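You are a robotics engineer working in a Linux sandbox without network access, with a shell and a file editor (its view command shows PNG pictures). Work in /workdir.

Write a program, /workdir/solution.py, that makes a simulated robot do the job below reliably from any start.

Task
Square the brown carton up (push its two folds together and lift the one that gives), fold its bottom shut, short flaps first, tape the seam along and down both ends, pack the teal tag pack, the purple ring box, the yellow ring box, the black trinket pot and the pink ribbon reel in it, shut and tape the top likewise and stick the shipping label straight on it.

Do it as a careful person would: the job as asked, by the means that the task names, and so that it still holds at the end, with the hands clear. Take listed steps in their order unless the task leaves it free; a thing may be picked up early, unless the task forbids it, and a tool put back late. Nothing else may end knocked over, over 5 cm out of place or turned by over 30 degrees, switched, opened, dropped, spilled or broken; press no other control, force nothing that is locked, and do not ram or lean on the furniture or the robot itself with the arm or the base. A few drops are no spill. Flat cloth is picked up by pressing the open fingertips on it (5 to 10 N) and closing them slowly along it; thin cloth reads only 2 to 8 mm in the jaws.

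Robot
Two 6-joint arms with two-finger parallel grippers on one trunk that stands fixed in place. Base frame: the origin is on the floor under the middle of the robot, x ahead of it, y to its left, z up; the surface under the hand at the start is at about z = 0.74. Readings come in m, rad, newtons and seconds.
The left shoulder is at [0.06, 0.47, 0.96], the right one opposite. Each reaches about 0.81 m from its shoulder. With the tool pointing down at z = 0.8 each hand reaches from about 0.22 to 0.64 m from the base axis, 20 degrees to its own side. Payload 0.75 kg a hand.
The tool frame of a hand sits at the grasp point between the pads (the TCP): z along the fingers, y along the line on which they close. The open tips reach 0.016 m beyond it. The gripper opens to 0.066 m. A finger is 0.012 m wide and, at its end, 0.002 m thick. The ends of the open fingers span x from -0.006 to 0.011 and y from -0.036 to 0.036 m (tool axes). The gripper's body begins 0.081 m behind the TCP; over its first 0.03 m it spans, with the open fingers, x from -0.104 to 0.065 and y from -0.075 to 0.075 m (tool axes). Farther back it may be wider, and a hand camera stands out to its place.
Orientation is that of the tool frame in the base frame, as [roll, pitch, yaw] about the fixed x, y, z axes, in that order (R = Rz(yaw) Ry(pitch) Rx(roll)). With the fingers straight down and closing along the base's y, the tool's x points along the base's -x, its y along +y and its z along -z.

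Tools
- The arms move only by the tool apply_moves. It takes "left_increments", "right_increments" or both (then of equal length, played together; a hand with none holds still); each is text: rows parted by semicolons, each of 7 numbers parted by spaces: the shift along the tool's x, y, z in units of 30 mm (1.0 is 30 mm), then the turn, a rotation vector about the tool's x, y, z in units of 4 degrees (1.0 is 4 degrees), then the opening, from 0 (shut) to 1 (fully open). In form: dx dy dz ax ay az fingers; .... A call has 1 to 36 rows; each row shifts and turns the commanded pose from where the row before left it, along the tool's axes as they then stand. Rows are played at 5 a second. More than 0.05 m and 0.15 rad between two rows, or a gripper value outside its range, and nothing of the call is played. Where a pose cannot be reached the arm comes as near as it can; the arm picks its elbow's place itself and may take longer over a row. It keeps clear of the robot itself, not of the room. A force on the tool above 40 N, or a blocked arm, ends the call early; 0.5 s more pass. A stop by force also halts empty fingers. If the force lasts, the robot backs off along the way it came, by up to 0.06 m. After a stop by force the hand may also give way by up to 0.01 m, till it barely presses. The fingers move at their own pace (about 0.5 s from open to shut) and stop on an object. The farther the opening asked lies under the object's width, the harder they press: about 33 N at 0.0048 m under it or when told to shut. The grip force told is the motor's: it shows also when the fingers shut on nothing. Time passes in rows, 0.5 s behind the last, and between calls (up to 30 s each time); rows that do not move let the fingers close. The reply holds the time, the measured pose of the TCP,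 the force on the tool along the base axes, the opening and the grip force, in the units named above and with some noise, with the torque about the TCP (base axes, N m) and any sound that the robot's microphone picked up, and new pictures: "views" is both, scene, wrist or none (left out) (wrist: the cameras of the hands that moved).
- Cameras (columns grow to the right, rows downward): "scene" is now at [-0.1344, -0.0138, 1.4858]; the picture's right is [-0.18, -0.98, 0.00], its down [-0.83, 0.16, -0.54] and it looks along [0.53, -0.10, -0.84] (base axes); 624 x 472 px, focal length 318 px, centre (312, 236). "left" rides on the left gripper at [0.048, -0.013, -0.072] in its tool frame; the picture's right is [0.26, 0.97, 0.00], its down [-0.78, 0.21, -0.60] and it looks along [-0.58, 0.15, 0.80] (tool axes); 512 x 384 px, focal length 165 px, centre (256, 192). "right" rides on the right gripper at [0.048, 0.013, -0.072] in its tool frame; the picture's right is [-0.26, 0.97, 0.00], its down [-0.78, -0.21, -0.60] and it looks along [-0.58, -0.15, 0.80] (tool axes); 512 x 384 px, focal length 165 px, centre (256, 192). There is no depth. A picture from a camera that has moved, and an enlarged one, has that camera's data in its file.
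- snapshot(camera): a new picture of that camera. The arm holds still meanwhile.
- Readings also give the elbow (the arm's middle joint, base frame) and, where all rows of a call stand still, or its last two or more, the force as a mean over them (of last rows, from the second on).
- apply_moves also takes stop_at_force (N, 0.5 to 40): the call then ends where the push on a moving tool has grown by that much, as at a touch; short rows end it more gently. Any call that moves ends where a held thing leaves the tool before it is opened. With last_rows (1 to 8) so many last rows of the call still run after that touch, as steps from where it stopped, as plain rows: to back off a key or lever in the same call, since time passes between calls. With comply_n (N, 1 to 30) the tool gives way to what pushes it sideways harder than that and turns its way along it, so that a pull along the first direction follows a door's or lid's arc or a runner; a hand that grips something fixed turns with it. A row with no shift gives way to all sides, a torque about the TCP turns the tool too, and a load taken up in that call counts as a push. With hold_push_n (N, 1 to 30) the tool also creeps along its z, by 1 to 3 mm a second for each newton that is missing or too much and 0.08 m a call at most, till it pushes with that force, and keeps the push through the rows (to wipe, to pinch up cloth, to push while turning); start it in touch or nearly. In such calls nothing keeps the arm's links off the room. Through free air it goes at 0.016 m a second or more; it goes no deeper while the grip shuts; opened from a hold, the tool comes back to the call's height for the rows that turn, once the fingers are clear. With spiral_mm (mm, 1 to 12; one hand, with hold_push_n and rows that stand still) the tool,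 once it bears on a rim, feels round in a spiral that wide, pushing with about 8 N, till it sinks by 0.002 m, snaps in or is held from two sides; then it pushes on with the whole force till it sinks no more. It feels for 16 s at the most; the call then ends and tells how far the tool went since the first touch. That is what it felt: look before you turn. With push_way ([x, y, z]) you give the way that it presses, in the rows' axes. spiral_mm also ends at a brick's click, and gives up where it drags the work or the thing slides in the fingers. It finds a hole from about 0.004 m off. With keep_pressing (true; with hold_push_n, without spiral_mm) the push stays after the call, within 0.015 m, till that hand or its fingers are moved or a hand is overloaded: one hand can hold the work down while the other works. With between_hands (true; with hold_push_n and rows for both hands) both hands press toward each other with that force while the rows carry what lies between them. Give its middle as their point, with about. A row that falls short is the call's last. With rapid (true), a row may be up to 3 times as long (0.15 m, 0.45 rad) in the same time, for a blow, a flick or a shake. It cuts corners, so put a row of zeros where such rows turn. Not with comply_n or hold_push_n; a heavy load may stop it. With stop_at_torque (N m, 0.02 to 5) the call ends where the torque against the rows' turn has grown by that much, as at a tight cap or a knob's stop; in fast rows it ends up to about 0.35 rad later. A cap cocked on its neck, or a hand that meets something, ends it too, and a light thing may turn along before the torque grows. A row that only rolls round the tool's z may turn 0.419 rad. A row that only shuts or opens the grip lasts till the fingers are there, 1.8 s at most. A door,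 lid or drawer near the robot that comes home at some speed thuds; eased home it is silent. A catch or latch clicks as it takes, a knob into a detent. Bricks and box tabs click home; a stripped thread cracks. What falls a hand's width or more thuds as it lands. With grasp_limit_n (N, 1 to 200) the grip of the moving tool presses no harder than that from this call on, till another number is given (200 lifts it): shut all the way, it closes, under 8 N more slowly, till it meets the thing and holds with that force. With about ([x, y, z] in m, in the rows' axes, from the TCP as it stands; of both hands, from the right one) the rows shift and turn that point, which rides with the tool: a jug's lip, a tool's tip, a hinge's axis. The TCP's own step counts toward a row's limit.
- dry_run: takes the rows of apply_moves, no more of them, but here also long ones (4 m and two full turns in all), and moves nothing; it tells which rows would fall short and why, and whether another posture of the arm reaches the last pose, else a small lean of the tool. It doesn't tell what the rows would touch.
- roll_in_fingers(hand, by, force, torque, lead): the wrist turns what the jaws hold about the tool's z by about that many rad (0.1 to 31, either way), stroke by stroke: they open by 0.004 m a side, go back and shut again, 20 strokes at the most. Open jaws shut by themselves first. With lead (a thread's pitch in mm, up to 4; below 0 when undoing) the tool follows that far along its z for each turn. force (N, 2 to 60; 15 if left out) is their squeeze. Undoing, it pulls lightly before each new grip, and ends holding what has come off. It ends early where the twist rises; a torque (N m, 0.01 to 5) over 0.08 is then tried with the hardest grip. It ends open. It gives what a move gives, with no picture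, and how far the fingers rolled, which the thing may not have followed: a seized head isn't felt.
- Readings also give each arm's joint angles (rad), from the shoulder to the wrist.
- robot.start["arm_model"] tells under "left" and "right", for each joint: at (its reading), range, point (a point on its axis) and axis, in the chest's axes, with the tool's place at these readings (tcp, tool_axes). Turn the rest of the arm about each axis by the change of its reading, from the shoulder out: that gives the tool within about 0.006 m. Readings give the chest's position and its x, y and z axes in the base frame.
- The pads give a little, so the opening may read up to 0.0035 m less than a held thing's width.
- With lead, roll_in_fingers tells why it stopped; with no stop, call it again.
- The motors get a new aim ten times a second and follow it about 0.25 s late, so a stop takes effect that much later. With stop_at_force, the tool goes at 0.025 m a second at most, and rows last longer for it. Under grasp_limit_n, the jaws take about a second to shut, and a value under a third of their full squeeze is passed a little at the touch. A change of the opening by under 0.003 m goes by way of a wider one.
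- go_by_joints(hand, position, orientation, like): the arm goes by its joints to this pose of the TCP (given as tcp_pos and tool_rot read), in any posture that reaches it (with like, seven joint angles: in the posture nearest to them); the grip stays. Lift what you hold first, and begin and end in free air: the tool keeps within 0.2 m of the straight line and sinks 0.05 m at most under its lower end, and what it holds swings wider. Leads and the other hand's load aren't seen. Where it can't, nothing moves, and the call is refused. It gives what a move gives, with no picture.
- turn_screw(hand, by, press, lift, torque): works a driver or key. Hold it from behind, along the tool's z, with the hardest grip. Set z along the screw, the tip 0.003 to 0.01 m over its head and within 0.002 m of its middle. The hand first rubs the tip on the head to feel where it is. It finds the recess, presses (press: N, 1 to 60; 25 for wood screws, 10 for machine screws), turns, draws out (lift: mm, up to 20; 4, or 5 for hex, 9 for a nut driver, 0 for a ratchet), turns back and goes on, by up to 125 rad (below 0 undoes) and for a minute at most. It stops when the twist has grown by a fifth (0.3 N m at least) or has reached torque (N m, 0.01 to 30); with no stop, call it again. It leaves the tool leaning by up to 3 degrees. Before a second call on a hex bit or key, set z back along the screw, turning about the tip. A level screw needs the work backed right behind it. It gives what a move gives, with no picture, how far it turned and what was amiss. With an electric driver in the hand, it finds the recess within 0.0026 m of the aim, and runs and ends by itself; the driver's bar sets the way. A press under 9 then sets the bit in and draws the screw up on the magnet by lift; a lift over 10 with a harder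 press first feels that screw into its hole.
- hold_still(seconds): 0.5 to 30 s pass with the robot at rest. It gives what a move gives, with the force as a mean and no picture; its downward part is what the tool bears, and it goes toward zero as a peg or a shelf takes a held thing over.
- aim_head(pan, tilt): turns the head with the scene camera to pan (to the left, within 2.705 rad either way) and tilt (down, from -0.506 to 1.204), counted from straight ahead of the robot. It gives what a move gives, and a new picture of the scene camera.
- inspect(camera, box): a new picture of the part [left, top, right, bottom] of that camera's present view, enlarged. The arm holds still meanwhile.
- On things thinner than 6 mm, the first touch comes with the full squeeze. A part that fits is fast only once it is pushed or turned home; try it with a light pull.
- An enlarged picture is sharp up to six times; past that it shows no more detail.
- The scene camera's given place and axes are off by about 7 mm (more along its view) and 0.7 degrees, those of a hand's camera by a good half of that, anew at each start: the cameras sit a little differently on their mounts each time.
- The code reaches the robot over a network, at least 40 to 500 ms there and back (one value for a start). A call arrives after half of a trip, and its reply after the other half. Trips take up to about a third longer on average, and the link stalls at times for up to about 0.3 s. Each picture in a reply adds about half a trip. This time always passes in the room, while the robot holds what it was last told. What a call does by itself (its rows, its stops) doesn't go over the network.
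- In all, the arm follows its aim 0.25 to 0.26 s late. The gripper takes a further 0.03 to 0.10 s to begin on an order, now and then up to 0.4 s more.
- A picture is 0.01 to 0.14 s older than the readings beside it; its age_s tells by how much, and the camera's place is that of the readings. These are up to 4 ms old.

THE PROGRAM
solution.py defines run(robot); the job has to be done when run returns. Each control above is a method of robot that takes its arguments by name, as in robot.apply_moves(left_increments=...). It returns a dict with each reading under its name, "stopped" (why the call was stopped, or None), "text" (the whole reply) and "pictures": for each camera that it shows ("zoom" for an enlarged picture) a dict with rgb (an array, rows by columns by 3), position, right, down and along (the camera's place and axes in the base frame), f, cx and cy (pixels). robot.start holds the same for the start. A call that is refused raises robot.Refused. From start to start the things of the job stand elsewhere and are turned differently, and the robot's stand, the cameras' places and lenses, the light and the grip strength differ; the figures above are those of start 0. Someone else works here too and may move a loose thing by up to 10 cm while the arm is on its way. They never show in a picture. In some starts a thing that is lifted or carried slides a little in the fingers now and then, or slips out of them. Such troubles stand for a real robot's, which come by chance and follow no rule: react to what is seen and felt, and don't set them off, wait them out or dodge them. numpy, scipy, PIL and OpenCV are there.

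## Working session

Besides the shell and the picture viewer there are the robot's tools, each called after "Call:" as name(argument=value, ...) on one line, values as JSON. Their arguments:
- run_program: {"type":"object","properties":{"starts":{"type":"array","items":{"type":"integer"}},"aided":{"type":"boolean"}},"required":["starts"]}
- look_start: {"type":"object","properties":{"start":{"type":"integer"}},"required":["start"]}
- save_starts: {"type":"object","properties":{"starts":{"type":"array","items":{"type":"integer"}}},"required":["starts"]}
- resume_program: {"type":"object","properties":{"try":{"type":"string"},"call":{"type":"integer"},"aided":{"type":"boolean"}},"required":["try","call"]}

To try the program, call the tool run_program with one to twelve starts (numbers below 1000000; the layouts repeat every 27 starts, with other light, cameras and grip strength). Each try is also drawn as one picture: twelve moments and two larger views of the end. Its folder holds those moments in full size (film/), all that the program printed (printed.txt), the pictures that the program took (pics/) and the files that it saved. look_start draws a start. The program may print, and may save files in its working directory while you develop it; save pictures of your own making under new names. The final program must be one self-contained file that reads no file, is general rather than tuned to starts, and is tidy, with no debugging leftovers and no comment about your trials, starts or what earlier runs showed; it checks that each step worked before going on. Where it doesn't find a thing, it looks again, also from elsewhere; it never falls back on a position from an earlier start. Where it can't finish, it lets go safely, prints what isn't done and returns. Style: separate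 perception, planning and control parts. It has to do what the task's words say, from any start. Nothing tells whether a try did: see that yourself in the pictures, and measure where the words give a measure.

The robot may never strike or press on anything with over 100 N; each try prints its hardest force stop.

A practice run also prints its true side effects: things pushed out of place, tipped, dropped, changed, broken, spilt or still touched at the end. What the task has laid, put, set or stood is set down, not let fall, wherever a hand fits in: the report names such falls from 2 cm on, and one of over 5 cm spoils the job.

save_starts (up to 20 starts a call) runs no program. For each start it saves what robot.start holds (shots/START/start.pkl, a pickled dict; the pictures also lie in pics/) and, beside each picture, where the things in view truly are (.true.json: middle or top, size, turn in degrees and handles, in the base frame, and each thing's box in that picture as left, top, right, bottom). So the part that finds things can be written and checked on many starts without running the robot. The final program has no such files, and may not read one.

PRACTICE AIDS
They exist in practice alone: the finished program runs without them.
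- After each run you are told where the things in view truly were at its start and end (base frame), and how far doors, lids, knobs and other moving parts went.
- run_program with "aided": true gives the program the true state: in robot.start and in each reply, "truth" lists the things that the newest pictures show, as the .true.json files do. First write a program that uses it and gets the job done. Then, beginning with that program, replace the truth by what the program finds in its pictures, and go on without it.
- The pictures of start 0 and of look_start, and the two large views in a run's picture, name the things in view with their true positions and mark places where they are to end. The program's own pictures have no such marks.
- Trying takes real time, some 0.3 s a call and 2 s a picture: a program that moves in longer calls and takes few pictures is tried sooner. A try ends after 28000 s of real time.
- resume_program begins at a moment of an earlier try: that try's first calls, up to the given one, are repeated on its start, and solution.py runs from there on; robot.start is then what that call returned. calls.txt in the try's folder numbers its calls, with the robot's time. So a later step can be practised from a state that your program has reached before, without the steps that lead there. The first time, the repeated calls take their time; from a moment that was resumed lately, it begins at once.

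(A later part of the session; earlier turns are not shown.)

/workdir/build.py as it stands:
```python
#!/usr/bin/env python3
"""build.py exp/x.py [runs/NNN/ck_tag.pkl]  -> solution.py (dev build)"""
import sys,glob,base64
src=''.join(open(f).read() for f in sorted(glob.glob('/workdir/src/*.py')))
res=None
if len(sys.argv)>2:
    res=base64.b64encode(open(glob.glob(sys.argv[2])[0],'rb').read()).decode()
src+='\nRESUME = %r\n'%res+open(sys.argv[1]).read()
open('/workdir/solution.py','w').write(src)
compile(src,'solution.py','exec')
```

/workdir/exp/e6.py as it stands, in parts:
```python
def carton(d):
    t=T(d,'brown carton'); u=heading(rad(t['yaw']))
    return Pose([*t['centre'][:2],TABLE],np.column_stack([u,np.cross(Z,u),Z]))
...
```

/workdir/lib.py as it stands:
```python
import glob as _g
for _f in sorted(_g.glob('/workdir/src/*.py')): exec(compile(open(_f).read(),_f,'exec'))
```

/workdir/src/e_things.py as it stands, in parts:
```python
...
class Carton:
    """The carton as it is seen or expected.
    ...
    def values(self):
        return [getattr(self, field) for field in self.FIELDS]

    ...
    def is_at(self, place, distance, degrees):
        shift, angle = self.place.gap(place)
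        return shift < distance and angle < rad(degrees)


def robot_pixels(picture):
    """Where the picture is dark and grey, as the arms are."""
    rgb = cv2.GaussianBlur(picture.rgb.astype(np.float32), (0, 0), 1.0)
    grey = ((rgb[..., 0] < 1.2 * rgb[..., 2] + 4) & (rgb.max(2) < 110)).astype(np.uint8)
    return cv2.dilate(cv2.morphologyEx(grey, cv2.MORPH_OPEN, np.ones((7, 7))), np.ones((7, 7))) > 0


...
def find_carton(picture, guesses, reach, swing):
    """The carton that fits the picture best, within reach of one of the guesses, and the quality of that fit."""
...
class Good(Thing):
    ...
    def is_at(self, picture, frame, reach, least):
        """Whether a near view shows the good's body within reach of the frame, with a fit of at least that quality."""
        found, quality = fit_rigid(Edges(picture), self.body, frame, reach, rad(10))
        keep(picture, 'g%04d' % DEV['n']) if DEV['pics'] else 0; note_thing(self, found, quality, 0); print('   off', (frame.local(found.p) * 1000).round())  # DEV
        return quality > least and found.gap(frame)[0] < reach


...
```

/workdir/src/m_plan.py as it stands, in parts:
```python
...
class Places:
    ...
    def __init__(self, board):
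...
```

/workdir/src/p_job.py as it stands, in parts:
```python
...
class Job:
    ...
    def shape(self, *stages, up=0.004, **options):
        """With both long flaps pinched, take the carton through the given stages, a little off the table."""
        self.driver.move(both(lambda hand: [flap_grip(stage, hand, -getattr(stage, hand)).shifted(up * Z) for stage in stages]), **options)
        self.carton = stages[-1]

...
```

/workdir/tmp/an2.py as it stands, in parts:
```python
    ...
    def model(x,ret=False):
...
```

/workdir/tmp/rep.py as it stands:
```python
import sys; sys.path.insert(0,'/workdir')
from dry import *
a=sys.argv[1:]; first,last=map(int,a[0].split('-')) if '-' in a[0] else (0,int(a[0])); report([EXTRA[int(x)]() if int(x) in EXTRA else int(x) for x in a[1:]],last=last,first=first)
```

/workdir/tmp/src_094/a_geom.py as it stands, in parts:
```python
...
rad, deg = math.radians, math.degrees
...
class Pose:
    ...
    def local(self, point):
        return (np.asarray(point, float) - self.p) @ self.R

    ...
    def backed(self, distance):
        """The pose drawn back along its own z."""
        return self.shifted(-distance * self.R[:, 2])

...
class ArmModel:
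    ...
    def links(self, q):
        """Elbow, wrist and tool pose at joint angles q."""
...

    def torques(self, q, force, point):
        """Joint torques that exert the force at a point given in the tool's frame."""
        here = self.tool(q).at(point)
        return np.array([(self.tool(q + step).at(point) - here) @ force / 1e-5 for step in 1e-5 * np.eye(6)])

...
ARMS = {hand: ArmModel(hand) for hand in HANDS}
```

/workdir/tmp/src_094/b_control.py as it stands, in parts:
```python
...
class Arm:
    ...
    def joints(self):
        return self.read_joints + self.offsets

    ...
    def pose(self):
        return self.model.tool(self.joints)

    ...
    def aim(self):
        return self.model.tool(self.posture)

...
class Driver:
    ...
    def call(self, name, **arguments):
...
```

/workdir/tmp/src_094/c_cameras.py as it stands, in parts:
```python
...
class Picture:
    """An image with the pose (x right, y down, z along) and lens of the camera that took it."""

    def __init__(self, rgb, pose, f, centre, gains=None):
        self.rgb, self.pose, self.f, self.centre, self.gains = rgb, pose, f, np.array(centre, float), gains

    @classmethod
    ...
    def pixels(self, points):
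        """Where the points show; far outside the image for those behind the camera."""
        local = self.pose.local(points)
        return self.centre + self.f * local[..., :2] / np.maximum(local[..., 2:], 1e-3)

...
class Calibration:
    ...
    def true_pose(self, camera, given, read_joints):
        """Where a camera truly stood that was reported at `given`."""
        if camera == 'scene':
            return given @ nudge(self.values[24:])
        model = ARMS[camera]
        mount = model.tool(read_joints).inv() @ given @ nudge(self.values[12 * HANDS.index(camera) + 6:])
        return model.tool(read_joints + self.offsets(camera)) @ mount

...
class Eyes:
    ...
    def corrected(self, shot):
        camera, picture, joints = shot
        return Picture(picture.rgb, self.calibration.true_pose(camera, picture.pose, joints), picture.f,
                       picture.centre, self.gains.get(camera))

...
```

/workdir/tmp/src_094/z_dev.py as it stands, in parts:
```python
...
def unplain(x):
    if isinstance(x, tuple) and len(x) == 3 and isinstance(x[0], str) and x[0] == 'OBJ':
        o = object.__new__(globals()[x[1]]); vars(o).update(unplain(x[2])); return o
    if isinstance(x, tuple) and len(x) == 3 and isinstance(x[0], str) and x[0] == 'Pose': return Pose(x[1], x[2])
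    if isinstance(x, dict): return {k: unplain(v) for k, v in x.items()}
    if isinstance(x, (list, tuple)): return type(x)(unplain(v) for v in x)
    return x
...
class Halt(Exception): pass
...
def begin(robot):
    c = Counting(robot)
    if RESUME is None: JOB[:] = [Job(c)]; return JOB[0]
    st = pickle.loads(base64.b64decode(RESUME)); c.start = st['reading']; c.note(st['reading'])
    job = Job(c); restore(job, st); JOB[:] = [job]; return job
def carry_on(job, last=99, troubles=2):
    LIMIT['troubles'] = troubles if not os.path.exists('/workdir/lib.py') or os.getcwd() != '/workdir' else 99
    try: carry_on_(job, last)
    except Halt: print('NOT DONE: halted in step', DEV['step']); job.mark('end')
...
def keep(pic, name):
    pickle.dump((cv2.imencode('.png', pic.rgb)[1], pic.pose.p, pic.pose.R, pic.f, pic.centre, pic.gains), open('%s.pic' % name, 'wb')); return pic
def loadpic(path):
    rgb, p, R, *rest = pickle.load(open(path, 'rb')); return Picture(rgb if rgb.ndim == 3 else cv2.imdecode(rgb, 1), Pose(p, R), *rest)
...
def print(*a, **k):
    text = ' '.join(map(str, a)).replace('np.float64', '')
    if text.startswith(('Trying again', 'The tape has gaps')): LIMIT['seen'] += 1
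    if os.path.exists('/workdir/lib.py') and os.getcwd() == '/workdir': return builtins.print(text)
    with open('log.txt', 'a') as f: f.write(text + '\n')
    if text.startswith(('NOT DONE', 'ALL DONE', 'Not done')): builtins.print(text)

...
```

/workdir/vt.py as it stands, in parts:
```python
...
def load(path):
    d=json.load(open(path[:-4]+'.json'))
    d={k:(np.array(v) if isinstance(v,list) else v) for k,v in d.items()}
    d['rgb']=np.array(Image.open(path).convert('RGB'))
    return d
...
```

```bash
cd /workdir && python3 - <<'EOF'
import sys; sys.path.insert(0,'tmp'); from ed import *
sub('C','''    def __init__(self, rgb, pose, f, centre, gains=None):
        self.rgb, self.pose, self.f, self.centre, self.gains = rgb, pose, f, np.array(centre, float), gains
''','''    def __init__(self, rgb, pose, f, centre, gains=None, arms=()):
        self.rgb, self.pose, self.f, self.centre, self.gains = rgb, pose, f, np.array(centre, float), gains
        self.arms = arms  # points along the robot's forearms and hands
''')
sub('C','''        return Picture(picture.rgb, self.calibration.true_pose(camera, picture.pose, joints), picture.f,
                       picture.centre, self.gains.get(camera))''','''        arms = [point for arm in self.driver.arms.values() for point in arm.model.spine(arm.joints)]
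        return Picture(picture.rgb, self.calibration.true_pose(camera, picture.pose, joints), picture.f,
                       picture.centre, self.gains.get(camera), arms)''')
sub('A','''    def torques(self, q, force, point):''','''    def spine(self, q):
        """Points from the elbow to the fingers."""
        elbow, wrist, tool = self.links(q)
        return [*np.linspace(elbow, wrist, 5), *np.linspace(wrist, tool.backed(0.08).p, 3)]

    def torques(self, q, force, point):''')
sub('E','''    """Where the picture is dark and grey, as the arms are."""
    rgb = cv2.GaussianBlur(picture.rgb.astype(np.float32), (0, 0), 1.0)
    grey = ((rgb[..., 0] < 1.2 * rgb[..., 2] + 4) & (rgb.max(2) < 110)).astype(np.uint8)
''','''    """Where the picture is dark and grey near the arms."""
    near = np.zeros(picture.rgb.shape[:2], np.uint8)
    for point in picture.arms:
        radius = 0.15 * picture.f / max(0.02, picture.pose.local(point)[2])
        cv2.circle(near, np.clip(picture.pixels(point), -9999, 9999).astype(int), int(radius), 1, -1)
    rgb = cv2.GaussianBlur(picture.rgb.astype(np.float32), (0, 0), 1.0)
    grey = near & (rgb[..., 0] < 1.2 * rgb[..., 2] + 4) & (rgb.max(2) < 110)
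''')
sub('Z',"pic.f, pic.centre, pic.gains), open","pic.f, pic.centre, pic.gains, pic.arms), open")
EOF
cat py; cat > tmp/reg_carton.py <<'EOF'
import os; os.environ['OMP_NUM_THREADS']='1'; os.environ['OPENBLAS_NUM_THREADS']='1'
import sys; sys.path.insert(0,'/workdir')
from lib import *
import glob, multiprocessing as mp, builtins
cv2.setNumThreads(1); DEV['pics']=False
def old_mask(picture):
    rgb = cv2.GaussianBlur(picture.rgb.astype(np.float32), (0, 0), 1.0)
    grey = ((rgb[..., 0] < 1.2 * rgb[..., 2] + 4) & (rgb.max(2) < 110)).astype(np.uint8)
    return cv2.dilate(cv2.morphologyEx(grey, cv2.MORPH_OPEN, np.ones((7, 7))), np.ones((7, 7))) > 0
G=find_carton.__globals__; new_mask=G['robot_pixels']
def one(f):
    st=unplain(pickle.load(open(f,'rb'))); n=st['dev']['n']; step=st['dev']['step']
    if step<2 or step in (7,8,9,13,14): return
    p=os.path.dirname(f)+'/p%04d.pic'%(n+1+(6<=step<=10))
    if not os.path.exists(p): return
    pic=loadpic(p); pic.arms=[x for h,a in st['arms'].items() for x in ARMS[h].spine(a['read_joints'])]
    c=st['job']['carton']; out=[]
    for m in (old_mask,new_mask):
        G['robot_pixels']=m; r,q=find_carton(pic,[c],0.03,rad(10)); out.append((np.array(r.values),q))
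    return p,step,c.stance,np.array(c.values),out
if __name__=='__main__':
    fs=[f for f in sorted(glob.glob('/workdir/runs/%s_start*/ck_????.pkl'%sys.argv[1]))]
    with mp.Pool(2) as P: R=[r for r in P.map(one,fs,4) if r]
    pickle.dump(R,open('/workdir/tmp/reg_%s.pkl'%sys.argv[1],'wb'))
    fmt=lambda v:(v*[1000,1000,57.3,1,1,1,1,1]).round().astype(int)
    for p,step,stance,e,((a,qa),(b,qb)) in R:
        if np.any(np.abs(fmt(a)-fmt(b))>[3,3,2,3,8,8,8,8]) or qb<min(.52,qa-.01): builtins.print(p[14:],step,stance,'exp',fmt(e)[3:],fmt(a),'%.2f'%qa,fmt(b),'%.2f'%qb)
    builtins.print(len(R),np.percentile([r[4][1][1]-r[4][0][1] for r in R],[0,5,50,95,100]))
EOF
time timeout 570 python3 tmp/reg_carton.py 094
```

```text
#!/bin/bash
# py : run stdin as python with the library loaded
cd /workdir; (echo "import sys; sys.path.insert(0,'/workdir'); from lib import *
def ck(p): return unplain(pickle.load(open('/workdir/runs/'+p+'.pkl','rb')))"; cat) > tmp/_py$$.py; python3 tmp/_py$$.py; rm tmp/_py$$.py
094_start57/p0146.pic 3 upended exp [ 88 -37  62 -56  62] [373 -90  -1  88   1  74 -55  64] 0.69 [373 -90  -2  88 -38  74 -56  64] 0.70
094_start57/p0516.pic 11 upright exp [ 90 -57 -25 -51 -40] [ 383 -103    0   91  -58  -32  -52  -35] 0.62 [ 383 -103    1   90  -59    1  -51  -37] 0.63
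094_start57/p0651.pic 12 upright exp [91 89 95 87 95] [377 -99  -7  91  94  95  93  43] 0.56 [376 -99  -7  91  89  95  87  95] 0.54
094_start57/p0727.pic 12 upright exp [91 94 95 93 43] [ 376 -100   -7   90  111   97   93   70] 0.53 [ 376 -100   -7   91   91   95   95   42] 0.55
094_start68/p0476.pic 11 upright exp [ 92 -58 -25 -53 -41] [383 -97   0  93 -59 -24 -55 -44] 0.59 [383 -97   0  93 -59   0 -55 -29] 0.61
094_start70/p0038.pic 2 lying exp [2 0 0 0 0] [ 447 -129  -97    9    0    0    0    0] 0.40 [ 450 -100  -95    7    0    0    0    0] 0.43
094_start70/p0133.pic 2 upended exp [ 90 -40   3 -58 -16] [360 -80   0  91   3   2 -60 -15] 0.65 [361 -80   0  90 -38   1 -62 -15] 0.66
094_start70/p0134.pic 3 upended exp [ 91   3   2 -60 -15] [360 -80   0  90   3   2 -64 -15] 0.64 [360 -80   0  90 -38   2 -67 -15] 0.66
094_start70/p0143.pic 3 upended exp [ 90   3   2 -64 -15] [356 -66  -1  89   4   2 -66 -16] 0.64 [356 -66  -1  88 -39   1 -68 -16] 0.66
094_start70/p0540.pic 11 upright exp [ 92 -60 -30 -53 -38] [383 -94   0  93 -61   1 -55 -41] 0.60 [384 -94   0  92 -61 -45 -56 -38] 0.59
310 [-0.0249 -0.0041  0.      0.0128  0.1171]
real	3m6.139s
user	5m58.309s
sys	0m7.092s
```

```bash
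cd /workdir && cat > tmp/reg_wide.py <<'EOF'
import sys; sys.path.insert(0,'/workdir/tmp')
from reg_carton import *
def wide(f):
    st=unplain(pickle.load(open(f,'rb'))); n=st['dev']['n']; out=[]
    c=st['job']['carton']; other=Carton('upended', *st['job']['places'].shearing.p[:2], 0, 35)
    for k,args in ((1,([c],0.03,rad(10))),(2,([c,other],0.16,rad(45)))):
        p=os.path.dirname(f)+'/p%04d.pic'%(n+k)
        if not os.path.exists(p): break
        pic=loadpic(p); pic.arms=[x for h,a in st['arms'].items() for x in ARMS[h].spine(a['read_joints'])]
        for m in (old_mask,new_mask):
            G['robot_pixels']=m; r,q=find_carton(pic,*args); out.append('%s %s %.2f'%(r.stance[0],(np.array(r.values[:4])*[1000,1000,57.3,1]).round().astype(int),q))
        if q>.52 and r.is_at(c.place,.025,12): break
    return f[14:25],out
if __name__=='__main__':
    fs=sorted(glob.glob('/workdir/runs/09[04]_start*/ck_0037.pkl')+glob.glob('/workdir/runs/086_start*/ck_0037.pkl'))
    with mp.Pool(2) as P:
        for f,o in P.map(wide,fs): builtins.print(f,' | '.join(o))
EOF
time timeout 570 python3 tmp/reg_wide.py
```

```text
086_start14 l [ 390 -144  -94    2] 0.41 | l [ 390 -144  -94    2] 0.41 | l [ 386 -188  -94    3] 0.64 | l [ 386 -188  -94    3] 0.64
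086_start15 l [ 434 -110  -88    3] 0.61 | l [ 434 -110  -88    3] 0.61
086_start16 l [ 453 -133  -97    5] 0.43 | l [ 453 -133  -97    5] 0.43 | l [ 453 -202  -97    3] 0.67 | l [ 453 -202  -97    3] 0.67
086_start17 l [ 438 -148  -87    3] 0.40 | l [ 438 -148  -87    3] 0.42 | l [ 441 -241  -88    3] 0.59 | l [ 441 -241  -88    3] 0.59
086_start19 l [ 447 -147  -95    4] 0.15 | l [ 447 -147  -95    4] 0.15 | l [ 443  -44 -119    3] 0.57 | l [ 443  -44 -119    3] 0.57
086_start20 l [ 418 -148  -84    2] 0.41 | l [ 418 -149  -84    3] 0.42 | l [ 423 -203  -85    3] 0.62 | l [ 423 -203  -85    3] 0.62
086_start21 l [410 -85 -83   4] 0.58 | l [410 -85 -83   4] 0.58 | l [410 -85 -83   4] 0.60 | l [410 -85 -83   4] 0.60
086_start22 l [ 385 -116  -80    4] 0.29 | l [ 385 -116  -80    4] 0.29 | l [ 480 -176  -81    2] 0.65 | l [ 480 -176  -81    2] 0.65
086_start23 l [ 432 -159  -69    3] 0.54 | l [ 432 -159  -69    3] 0.54 | l [ 432 -161  -68    2] 0.58 | l [ 432 -161  -68    2] 0.58
086_start24 l [419 -90 -96   3] 0.46 | l [419 -90 -96   3] 0.46 | l [422 -59 -96   2] 0.65 | l [422 -59 -96   2] 0.65
086_start25 l [ 392 -115 -101    4] 0.43 | l [ 392 -115 -101    4] 0.43 | l [ 471 -132 -101    2] 0.65 | l [ 471 -132 -101    2] 0.65
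086_start26 l [ 386 -110  -77    2] 0.24 | l [ 386 -110  -77    2] 0.24 | l [ 481 -156  -73    3] 0.56 | l [ 481 -156  -73    3] 0.56
090_start18 l [ 420 -148  -93    1] 0.64 | l [ 420 -148  -93    1] 0.64 | l [ 420 -148  -93    2] 0.64 | l [ 420 -148  -93    2] 0.64
090_start27 l [ 387 -153  -97    4] 0.65 | l [ 387 -153  -97    4] 0.65 | l [ 387 -153  -97    3] 0.66 | l [ 387 -153  -97    3] 0.66
090_start28 l [ 388 -114  -90   -3] 0.17 | l [ 388 -146  -90   13] 0.22 | l [ 446 -105  -62    3] 0.60 | l [ 446 -105  -62    3] 0.60
090_start29 l [395 -86 -96  -2] 0.12 | l [395 -86 -95  -3] 0.15 | l [ 454 -166 -117    3] 0.60 | l [ 454 -166 -117    3] 0.60
090_start32 l [ 384 -144  -98    4] 0.14 | l [ 384 -142  -98    4] 0.15 | l [ 483  -47 -119    4] 0.58 | l [ 483  -47 -119    4] 0.58
090_start33 l [ 391 -110  -80    6] 0.38 | l [ 391 -110  -80    6] 0.38 | l [472 -98 -81   4] 0.61 | l [472 -98 -81   4] 0.61
090_start36 l [ 444 -151  -95    3] 0.17 | l [ 444 -151  -95    3] 0.16 | l [ 410  -40 -112    3] 0.60 | l [ 410  -40 -112    3] 0.59
090_start40 l [454 -91 -86   4] 0.35 | l [452 -98 -87   6] 0.36 | l [ 467 -207  -89    3] 0.64 | l [ 467 -207  -89    3] 0.64
090_start43 l [ 453 -146  -97    6] 0.41 | l [ 453 -146  -97    6] 0.41 | l [ 453 -203  -97    3] 0.66 | l [ 453 -203  -97    3] 0.66
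090_start48 l [411 -85 -83   3] 0.58 | l [411 -85 -83   3] 0.58 | l [411 -86 -84   3] 0.61 | l [411 -86 -84   3] 0.61
090_start49 l [ 388 -118  -80    4] 0.29 | l [ 388 -118  -80    4] 0.29 | l [ 481 -176  -81    3] 0.65 | l [ 481 -176  -81    3] 0.65
090_start51 l [419 -90 -96   3] 0.45 | l [419 -90 -96   3] 0.45 | l [422 -59 -96   2] 0.64 | l [422 -59 -96   2] 0.64
094_start54 l [ 387 -154  -97    4] 0.63 | l [ 387 -154  -97    4] 0.63 | l [ 387 -155  -97    3] 0.65 | l [ 387 -155  -97    3] 0.65
094_start57 l [452 -95 -79   0] 0.38 | l [450 -92 -79   1] 0.37 | l [ 464 -175  -79    3] 0.63 | l [ 464 -175  -79    3] 0.63
094_start62 l [ 443 -133  -95    1] 0.18 | l [ 443 -133  -95    1] 0.18 | l [ 390 -110 -110    3] 0.59 | l [ 390 -110 -110    3] 0.58
094_start66 l [ 420 -165 -106    2] 0.60 | l [ 420 -165 -106    2] 0.60 | l [ 420 -165 -106    2] 0.61 | l [ 420 -165 -106    2] 0.61
094_start67 l [454 -98 -87   5] 0.36 | l [ 455 -100  -87    6] 0.36 | l [ 469 -208  -89    3] 0.63 | l [ 469 -208  -89    3] 0.63
094_start68 l [ 390 -148  -94    2] 0.42 | l [ 390 -148  -94    2] 0.42 | l [ 386 -188  -94    3] 0.65 | l [ 386 -188  -94    3] 0.65
094_start69 l [ 435 -108  -88    3] 0.60 | l [ 435 -108  -88    3] 0.60
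094_start70 l [ 447 -129  -97    9] 0.40 | l [ 450 -100  -95    7] 0.43 | l [ 453 -201  -97    3] 0.67 | l [ 453 -201  -97    3] 0.67
094_start71 l [ 438 -150  -87    2] 0.39 | l [ 438 -147  -87    2] 0.42 | l [ 441 -240  -88    3] 0.61 | l [ 441 -240  -88    3] 0.61
094_start72 l [ 420 -149  -93    2] 0.62 | l [ 420 -149  -93    2] 0.62 | l [ 420 -149  -93    2] 0.65 | l [ 420 -149  -93    2] 0.65
094_start73 l [ 446 -149  -95    4] 0.15 | l [ 446 -149  -95    4] 0.15 | l [ 442  -43 -118    4] 0.58 | l [ 442  -43 -118    4] 0.58
094_start74 l [ 422 -150  -84    3] 0.41 | l [ 422 -151  -84    3] 0.42 | l [ 427 -205  -84    4] 0.62 | l [ 427 -205  -84    4] 0.62
real	2m19.512s
user	4m12.784s
sys	0m1.793s
```

```bash
cd /workdir; cat > exp/x.py <<'EOF'
def run(robot):
    job = begin(robot); d = job.driver; call = d.call
    def call2(n, **k):
        r = call(n, **k)
        if n in ('apply_moves', 'go_by_joints', 'hold_still') and job.carton.right == 90:
            d.MAX_ROWS = 5
            print('#%d %s' % (DEV['n'], n[:3]), 'e', ((d.left.pose.p - d.left.aim.p) * 1000).round(), d.left.aim.p.round(3), 'J', d.left.joints.round(2), 'P', d.left.posture.round(2), d.left.force, [l for l in r['text'].splitlines() if not l.startswith(('left_', 'right_', 'chest', 'head', 'time'))])
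        return r
    d.call = call2
    def stop(): raise Halt()
    job.tape = stop
    carry_on(job, 11, troubles=1)
EOF
./build.py exp/x.py runs/094_start73/ck_0489.pkl
```

```text
(no output)
```

Call:
resume_program(try="094_start73", call=489, aided=true)

```text
start 73: the program crashed; ended at 1114 s after 0 calls; force stops 0; side effects: none; picture: runs/097_start73/film.png
truly, at the start (base frame, m): brown carton middle [0.442, -0.047, 0.742], turned -119.0 degrees; teal tag pack middle [0.498, 0.207, 0.76], turned -91.0 degrees; brown carton inside top [0.407, -0.028, 0.818], turned -119.0 degrees; purple ring box middle [0.328, 0.261, 0.768], turned -91.0 degrees; yellow ring box middle [0.326, 0.161, 0.768], turned -91.0 degrees; black trinket pot middle [0.415, 0.259, 0.771], turned -91.0 degrees; pink ribbon reel middle [0.413, 0.159, 0.761], turned -91.0 degrees; shipping label middle [0.616, 0.187, 0.815], turned -70.0 degrees; black work board middle [0.412, 0.209, 0.744], turned -91.0 degrees; brown carton back bottom flap middle [0.297, -0.138, 0.751], turned to 0.0 degrees (shut 90.0, open 0.0); yellow t-shirt middle [0.586, 0.399, 0.773]; brown carton back wall middle [0.37, -0.179, 0.751], turned to 178.0 degrees (shut 90.0, open 0.0); brown carton front bottom flap middle [0.368, -0.007, 0.742], turned to 0.0 degrees (shut 90.0, open 0.0); brown carton left bottom flap middle [0.389, 0.022, 0.748], turned to 0.0 degrees (shut 90.0, open 0.0); label feeder middle [0.641, 0.196, 0.777], turned -70.0 degrees; brown carton left wall middle [0.459, -0.016, 0.748], turned to 2.0 degrees (shut 90.0, open 0.0)
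truly, at the end (base frame, m): brown carton middle [0.377, -0.023, 0.787], turned -2.0 degrees; teal tag pack middle [0.382, -0.07, 0.756], turned -92.0 degrees; purple ring box middle [0.324, -0.058, 0.767], turned 178.0 degrees; yellow ring box middle [0.327, -0.139, 0.767], turned -92.0 degrees; black trinket pot middle [0.441, -0.065, 0.77], turned -9.0 degrees; pink ribbon reel middle [0.423, -0.141, 0.76], turned -97.0 degrees; shipping label middle [0.616, 0.187, 0.815], turned -70.0 degrees; brown carton back top flap middle [0.377, -0.207, 0.856], turned to -53.2 degrees (shut 90.0, open 0.0); red tape gun middle [0.483, -0.431, 0.769], turned 0.0 degrees; brown carton back wall middle [0.378, -0.176, 0.788], turned to 92.5 degrees (shut 90.0, open 0.0)
truly, parts that move: brown carton back bottom flap turns from 90 (shut) to 0 (open) degrees: 0 at the start, -98 to 90.4 on the way, 89.9 at the end; brown carton back wall turns from 90 (shut) to 0 (open) degrees: 178 at the start, 45 to 178 on the way, 92.5 at the end; brown carton front bottom flap turns from 90 (shut) to 0 (open) degrees: 0 at the start, -67.8 to 90.6 on the way, 90 at the end; brown carton left bottom flap turns from 90 (shut) to 0 (open) degrees: 0 at the start, -45.2 to 121.3 on the way, 89.7 at the end; brown carton left wall turns from 90 (shut) to 0 (open) degrees: 2 at the start, 2 to 135 on the way, 87.5 at the end; brown carton back top flap turns from 90 (shut) to 0 (open) degrees: 0 at the start, -99.9 to 3.7 on the way, -53.2 at the end; brown carton front top flap turns from 90 (shut) to 0 (open) degrees: 0 at the start, -102.3 to 18.3 on the way, -56.4 at the end; brown carton left top flap turns from 90 (shut) to 0 (open) degrees: 0 at the start, -57.9 to 119.8 on the way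, 71.8 at the end
Traceback (most recent call last):
  File "solution.py", line 2829, in run
    carry_on(job, 11, troubles=1)
    ~~~~~~~~^^^^^^^^^^^^^^^^^^^^^
  File "solution.py", line 2709, in carry_on
    try: carry_on_(job, last)
         ~~~~~~~~~^^^^^^^^^^^
  File "solution.py", line 2715, in carry_on_
    if not job.persist(step, rounds): print('NOT DONE', name); break
           ~~~~~~~~~~~^^^^^^^^^^^^^^
  File "solution.py", line 1699, in persist
    self.mark()  # DEV
    ~~~~~~~~~^^
  File "solution.py", line 2692, in mark
    pickle.dump(plain(st), open('ck_%04d%s.pkl' % (DEV['n'], tag), 'wb'))
    ~~~~~~~~~~~^^^^^^^^^^^^^^^^^^^^^^^^^^^^^^^^^^^^^^^^^^^^^^^^^^^^^^^^^^
AttributeError: Can't get local object 'run.<locals>.stop'
```

```bash
cd /workdir && grep -v TEXT runs/097_start73/log.txt | cut -c1-290 | tail -32
```

```text
grep: runs/097_start73/log.txt: No such file or directory
```

```bash
cd /workdir && sed -i 's/def stop(): raise/def stop(self): raise/; s/job.tape = stop/Job.tape = stop/' exp/x.py; ./build.py exp/x.py runs/094_start73/ck_0489.pkl
```

```text
(no output)
```

Call:
resume_program(try="094_start73", call=489, aided=true)

```text
start 73: the program ran to its end; ended at 1200 s after 40 calls; force stops 0; side effects: carton back top is still touched; carton front top is still touched; picture: runs/098_start73/film.png
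truly, at the start (base frame, m): brown carton middle [0.442, -0.047, 0.742], turned -119.0 degrees; teal tag pack middle [0.498, 0.207, 0.76], turned -91.0 degrees; brown carton inside top [0.407, -0.028, 0.818], turned -119.0 degrees; purple ring box middle [0.328, 0.261, 0.768], turned -91.0 degrees; yellow ring box middle [0.326, 0.161, 0.768], turned -91.0 degrees; black trinket pot middle [0.415, 0.259, 0.771], turned -91.0 degrees; pink ribbon reel middle [0.413, 0.159, 0.761], turned -91.0 degrees; shipping label middle [0.616, 0.187, 0.815], turned -70.0 degrees; black work board middle [0.412, 0.209, 0.744], turned -91.0 degrees; brown carton back bottom flap middle [0.297, -0.138, 0.751], turned to 0.0 degrees (shut 90.0, open 0.0); yellow t-shirt middle [0.586, 0.399, 0.773]; brown carton back wall middle [0.37, -0.179, 0.751], turned to 178.0 degrees (shut 90.0, open 0.0); brown carton front bottom flap middle [0.368, -0.007, 0.742], turned to 0.0 degrees (shut 90.0, open 0.0); brown carton left bottom flap middle [0.389, 0.022, 0.748], turned to 0.0 degrees (shut 90.0, open 0.0); label feeder middle [0.641, 0.196, 0.777], turned -70.0 degrees; brown carton left wall middle [0.459, -0.016, 0.748], turned to 2.0 degrees (shut 90.0, open 0.0)
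truly, at the end (base frame, m): brown carton middle [0.378, -0.019, 0.787], turned -6.0 degrees; teal tag pack middle [0.38, -0.067, 0.755], turned -95.0 degrees; black trinket pot middle [0.439, -0.065, 0.77], turned -12.0 degrees; pink ribbon reel middle [0.417, -0.14, 0.76], turned -101.0 degrees; shipping label middle [0.616, 0.187, 0.815], turned -70.0 degrees; brown carton left top flap middle [0.3, -0.087, 0.829], turned to 90.0 degrees (shut 90.0, open 0.0); brown carton left wall middle [0.262, -0.085, 0.787], turned to 87.5 degrees (shut 90.0, open 0.0); brown carton front top flap middle [0.374, -0.057, 0.833], turned to 90.3 degrees (shut 90.0, open 0.0); brown carton back top flap middle [0.373, -0.134, 0.833], turned to 90.3 degrees (shut 90.0, open 0.0); brown carton back wall middle [0.369, -0.172, 0.787], turned to 92.5 degrees (shut 90.0, open 0.0); brown carton back bottom flap middle [0.373, -0.134, 0.742], turned to 90.0 degrees (shut 90.0, open 0.0); brown carton right top flap middle [0.447, -0.104, 0.829], turned to 90.0 degrees (shut 90.0, open 0.0); brown carton right bottom flap middle [0.447, -0.104, 0.745], turned to 89.7 degrees (shut 90.0, open 0.0); brown carton right wall middle [0.485, -0.106, 0.787], turned to 87.5 degrees (shut 90.0, open 0.0); black work board middle [0.412, 0.209, 0.744], turned -91.0 degrees; red tape gun middle [0.483, -0.431, 0.769], turned 0.0 degrees
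truly, parts that move: brown carton back bottom flap turns from 90 (shut) to 0 (open) degrees: 0 at the start, 0 to 90 on the way, 90 at the end; brown carton back wall turns from 90 (shut) to 0 (open) degrees: 178 at the start, 92.5 to 178 on the way, 92.5 at the end; brown carton front bottom flap turns from 90 (shut) to 0 (open) degrees: 0 at the start, 0 to 90 on the way, 90 at the end; brown carton left bottom flap turns from 90 (shut) to 0 (open) degrees: 0 at the start, 0 to 89.7 on the way, 89.7 at the end; brown carton left wall turns from 90 (shut) to 0 (open) degrees: 2 at the start, 2 to 87.5 on the way, 87.5 at the end; brown carton back top flap turns from 90 (shut) to 0 (open) degrees: -53.2 at the start, -53.2 to 90.3 on the way, 90.3 at the end; brown carton front top flap turns from 90 (shut) to 0 (open) degrees: -56.4 at the start, -56.4 to 90.5 on the way, 90.3 at the end; brown carton right top flap turns from 90 (shut) to 0 (open) degrees: 70 at the start, 70 to 93.8 on the way, 90 at the end
NOT DONE: halted in step 11
```

```bash
cd /workdir && grep -v TEXT runs/098_start73/log.txt | cut -c1-290 | tail -32
```

```text
== step 11 call 489 t 1114 
  SEE upright 0.379 -0.095 -2 sh92 fl [-60  71 -62  69] q0.66 | err [1. 5. 2.] btf=-53 bw=92
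  [wedged] r e[-2. -3. -5.] F[1. 2. 3.] w43.4 bw=92 ftf=-56 bbf=90 btf=-53 rtf=90 ltf=95 fbf=90 rbf=90 lbf=90 rw=88
  [closed 40] l e[ 1.  1. -3.] F[-4.  8.  3.] w66.3 ftf=36 bw=92 bbf=90 btf=-53 rtf=93 ltf=98 fbf=90 rbf=90 lbf=90 rw=88
  [closed 62] l e[ 3.  2. -1.] F[-5.  7.  5.] w66.3 ftf=61 bw=92 bbf=90 btf=-53 rtf=93 ltf=98 fbf=90 rbf=90 lbf=90 rw=88
  [closed 82] l e[3. 1. 4.] F[-5.  8.  5.] w66.3 ftf=80 bw=92 bbf=90 btf=-53 rtf=94 ltf=98 fbf=90 rbf=90 lbf=90 rw=88
  [closed 90] l e[ 1. -2.  2.] F[-2.  3. 18.] w66.3 ftf=90 bw=92 bbf=90 btf=-53 rtf=94 ltf=99 fbf=90 rbf=90 lbf=90 rw=88
  [closed 40] r e[ 5. -5. -4.] F[-4. -7.  3.] w66.0 ftf=90 btf=45 ltf=90 rtf=90 bw=92 fbf=90 bbf=90 rw=88 lbf=90 rbf=90
  [closed 62] r e[ 5. -6. -5.] F[-2. -7.  4.] w66.0 ftf=90 btf=68 ltf=90 rtf=90 bw=92 fbf=90 bbf=90 rw=88 lbf=90 rbf=90
  [closed 82] r e[ 4. -0.  1.] F[-0. -2.  2.] w66.0 ftf=90 btf=84 rtf=90 ltf=90 bw=92 fbf=90 bbf=90 rw=88 rbf=90 lbf=90
  [closed 90] r e[ 4. -1.  2.] F[-0. -2. 12.] w66.0 ftf=90 btf=90 rtf=90 ltf=90 bw=92 fbf=90 bbf=90 rw=88 rbf=90 lbf=90
#513 app e [-4.  1. -6.] [ 0.31  -0.035  0.928] J [-0.9   0.47  1.87 -1.96  0.71  2.35] P [-0.89  0.47  1.85 -1.94  0.72  2.33] [ 2.9 -4.7 -2.4] ["left joints allow a turn about the tool's z of: [0.698, -5.411]"]
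#514 app e [ 1. -1. -1.] [ 0.299 -0.117  0.963] J [-1.11  0.51  1.62 -2.22  0.29  2.23] P [-1.11  0.5   1.63 -2.25  0.3   2.26] [-1.2  3.5  1.5] ["left joints allow a turn about the tool's z of: [0.873, -5.236]"]
#515 go_ e [ 54.  65. -65.] [ 0.3   -0.117  0.963] J [-1.13  0.52  1.62 -2.24 -0.28  2.23] P [-1.11  0.51  1.62 -2.23  0.29  2.24] [ 1.3 -6.4  5.3] []
#516 app e [  6.  14. -16.] [ 0.3   -0.088  0.925] J [-1.26  0.54  1.49 -2.46 -0.54  2.21] P [-1.27  0.53  1.46 -2.47 -0.52  2.21] [-1.6  4.8  0.9] ["left joints allow a turn about the tool's z of: [0.873, -5.236]"]
#517 hol e [  6.  14. -16.] [ 0.3   -0.088  0.925] J [-1.26  0.54  1.49 -2.46 -0.54  2.21] P [-1.27  0.53  1.46 -2.47 -0.52  2.21] [-1.7  4.9  0. ] []
  MISS left 0.022 [ 0.2998 -0.0881  0.9255] [ 0.3056 -0.0738  0.9094]
#518 app e [ 5. -3.  3.] [ 0.3   -0.088  0.855] J [-1.26  0.65  1.5  -2.22 -0.39  1.94] P [-1.27  0.64  1.52 -2.22 -0.4   1.93] [-0.7  1.4  3.8] ["left joints allow a turn about the tool's z of: [1.047, -4.887]"]
#519 app e [ 4. -2. -3.] [ 0.3   -0.088  0.855] J [-1.26  0.66  1.5  -2.22 -0.39  1.93] P [-1.27  0.64  1.52 -2.22 -0.4   1.93] [ 1.5 -4.2 18.8] ["left joints allow a turn about the tool's z of: [1.047, -2.967]"]
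#520 app e [ 4. -2. -3.] [ 0.3   -0.088  0.855] J [-1.26  0.66  1.5  -2.23 -0.39  1.94] P [-1.27  0.64  1.52 -2.22 -0.4   1.93] [ 3.8 -4.6 22.3] ["left joints allow a turn about the tool's z of: [1.047, -2.793]"]
#521 app e [ 4. -3. -3.] [ 0.3   -0.088  0.855] J [-1.26  0.66  1.5  -2.23 -0.39  1.94] P [-1.27  0.64  1.52 -2.22 -0.4   1.93] [ 1.4 -2.6 20.3] ["right joints allow a turn about the tool's z of: [2.094, -4.014]"]
#522 app e [ 4. -3. -2.] [ 0.3   -0.088  0.855] J [-1.26  0.66  1.5  -2.23 -0.39  1.94] P [-1.27  0.64  1.52 -2.22 -0.4   1.93] [ 1.5 -2.4 20.5] ["right joints allow a turn about the tool's z of: [1.92, -4.014]"]
#523 app e [ 4. -3. -2.] [ 0.3   -0.088  0.855] J [-1.26  0.66  1.5  -2.23 -0.39  1.94] P [-1.27  0.64  1.52 -2.22 -0.4   1.93] [ 2.4 -2.3 21. ] ["right joints allow a turn about the tool's z of: [2.094, -3.84]"]
#524 app e [ 4. -2. -2.] [ 0.3   -0.088  0.855] J [-1.26  0.66  1.5  -2.23 -0.39  1.94] P [-1.27  0.64  1.52 -2.22 -0.4   1.93] [ 2.6 -2.4 21. ] ["right joints allow a turn about the tool's z of: [2.443, -3.665]"]
#525 go_ e [ 4. -2. -2.] [ 0.3   -0.088  0.855] J [-1.26  0.66  1.5  -2.23 -0.39  1.94] P [-1.27  0.64  1.52 -2.22 -0.4   1.93] [ 2.2 -2.  20.7] []
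#526 app e [ 4. -2. -2.] [ 0.3   -0.088  0.855] J [-1.26  0.66  1.5  -2.23 -0.39  1.94] P [-1.27  0.64  1.52 -2.22 -0.4   1.93] [ 2.4 -2.5 21.3] ["right joints allow a turn about the tool's z of: [2.618, -3.316]"]
#527 app e [ 4. -2. -2.] [ 0.3   -0.088  0.855] J [-1.26  0.66  1.5  -2.23 -0.39  1.95] P [-1.27  0.64  1.52 -2.22 -0.4   1.93] [ 2.3 -2.6 21.5] ["right joints allow a turn about the tool's z of: [2.967, -2.967]"]
#528 app e [ 4. -2. -2.] [ 0.3   -0.088  0.855] J [-1.26  0.66  1.5  -2.23 -0.39  1.95] P [-1.27  0.64  1.52 -2.22 -0.4   1.93] [ 2.3 -3.  20.8] ["right joints allow a turn about the tool's z of: [3.316, -2.793]"]
  [straddled] l e[ 4. -2. -2.] F[ 2. -3. 21.] w66.3 ltf=90 lw=88 ftf=90 btf=90 lbf=90 bw=92 fbf=90 bbf=90 rtf=90 rbf=90
  SEE upright 0.375 -0.091 -4 sh91 fl [90 95 90 95] q0.00 | err [1. 5. 2.] ltf=90 lw=88 ftf=90 btf=90 lbf=90 bw=92 fbf=90 bbf=90 rtf=90 rbf=90
NOT DONE: halted in step 11
== step 11 call 529 t 1199 end
```

```bash
cd /workdir && python3 tmp/rep.py 13 0 8 17 | tail -40 | cut -c1-150; ./final.py && cp solution.py tmp/final_099.py && rm -rf tmp/src_099 && cp -r src tmp/src_099; python3 -m pyflakes solution.py 2>/dev/null | head; wc -l solution.py
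```

```text
NOT DONE turn the carton over
0 edge 0.012 t 935
NOT DONE turn the carton over
8 edge 0.109 t 984
NOT DONE turn the carton over
17 edge -0.038 t 961
crease_short_flaps:upen hands 0.008 line436 starts [0, 8]
swing left q4 0.000 [ -63.   22.   91. -123.  -17.  125.] starts [0, 8, 17]
swing right q4 0.000 [ -3. -20. 140. -48. -17. -13.] starts [0, 8, 17]
take_gun:lyin r q4 0.054  starts [8]
put_gun_back:lyin GUN carton 0.004 line546 k39/58 [ 0.415 -0.38   0.756] starts [8]
put_gun_back:lyin r q4 0.009  starts [8]
tape/take_gun:upen r q4 0.013  starts [8]
tape/put_gun_back:upen r q4 0.044  starts [8]
drag:lyin CARTON gun 0.010  starts [17]
bend_flap:lyin r plate 0.008 rail line256 starts [17]
lift_fold:lyin l plate 0.007 rail line280 starts [17]
squeeze:lyin l joint 0.068 [-58.  63.  45.   3.  54.  32.] starts [17]
squeeze:lyin l goods 0.011 cube line296 starts [17]
stand_up:lyin r plate 0.009 rail line309 starts [17]
pinch:upen l carton 0.009 finger line339 starts [17]
carry:on e l q4 0.162  starts [17]
undefined set()
2607 solution.py
Traceback (most recent call last):
  File "/workdir/./final.py", line 11, in <module>
    print('used once',[w for w in sorted({n.name for n in ast.walk(tree) if isinstance(n,(ast.FunctionDef,ast.ClassDef))}|stores|{n.attr for n in ast.walk(tree) if isinstance(n,ast.Attribute) and isinstance(n.ctx,ast.Store)}) if words.count(w)<2])
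                                  ~~~~~~^^^^^^^^^^^^^^^^^^^^^^^^^^^^^^^^^^^^^^^^^^^^^^^^^^^^^^^^^^^^^^^^^^^^^^^^^^^^^^^^^^^^^^^^^^^^^^^^^^^^^^^^^^^^^^^^^^^^^^^^^^^^^^^^^^^^^^^^^^^^^^^^^^^^^^^^^^^^^^^^^^^^^^^^^^^^^^^^^^^^^^^^^
TypeError: '<' not supported between instances of 'NoneType' and 'str'
```

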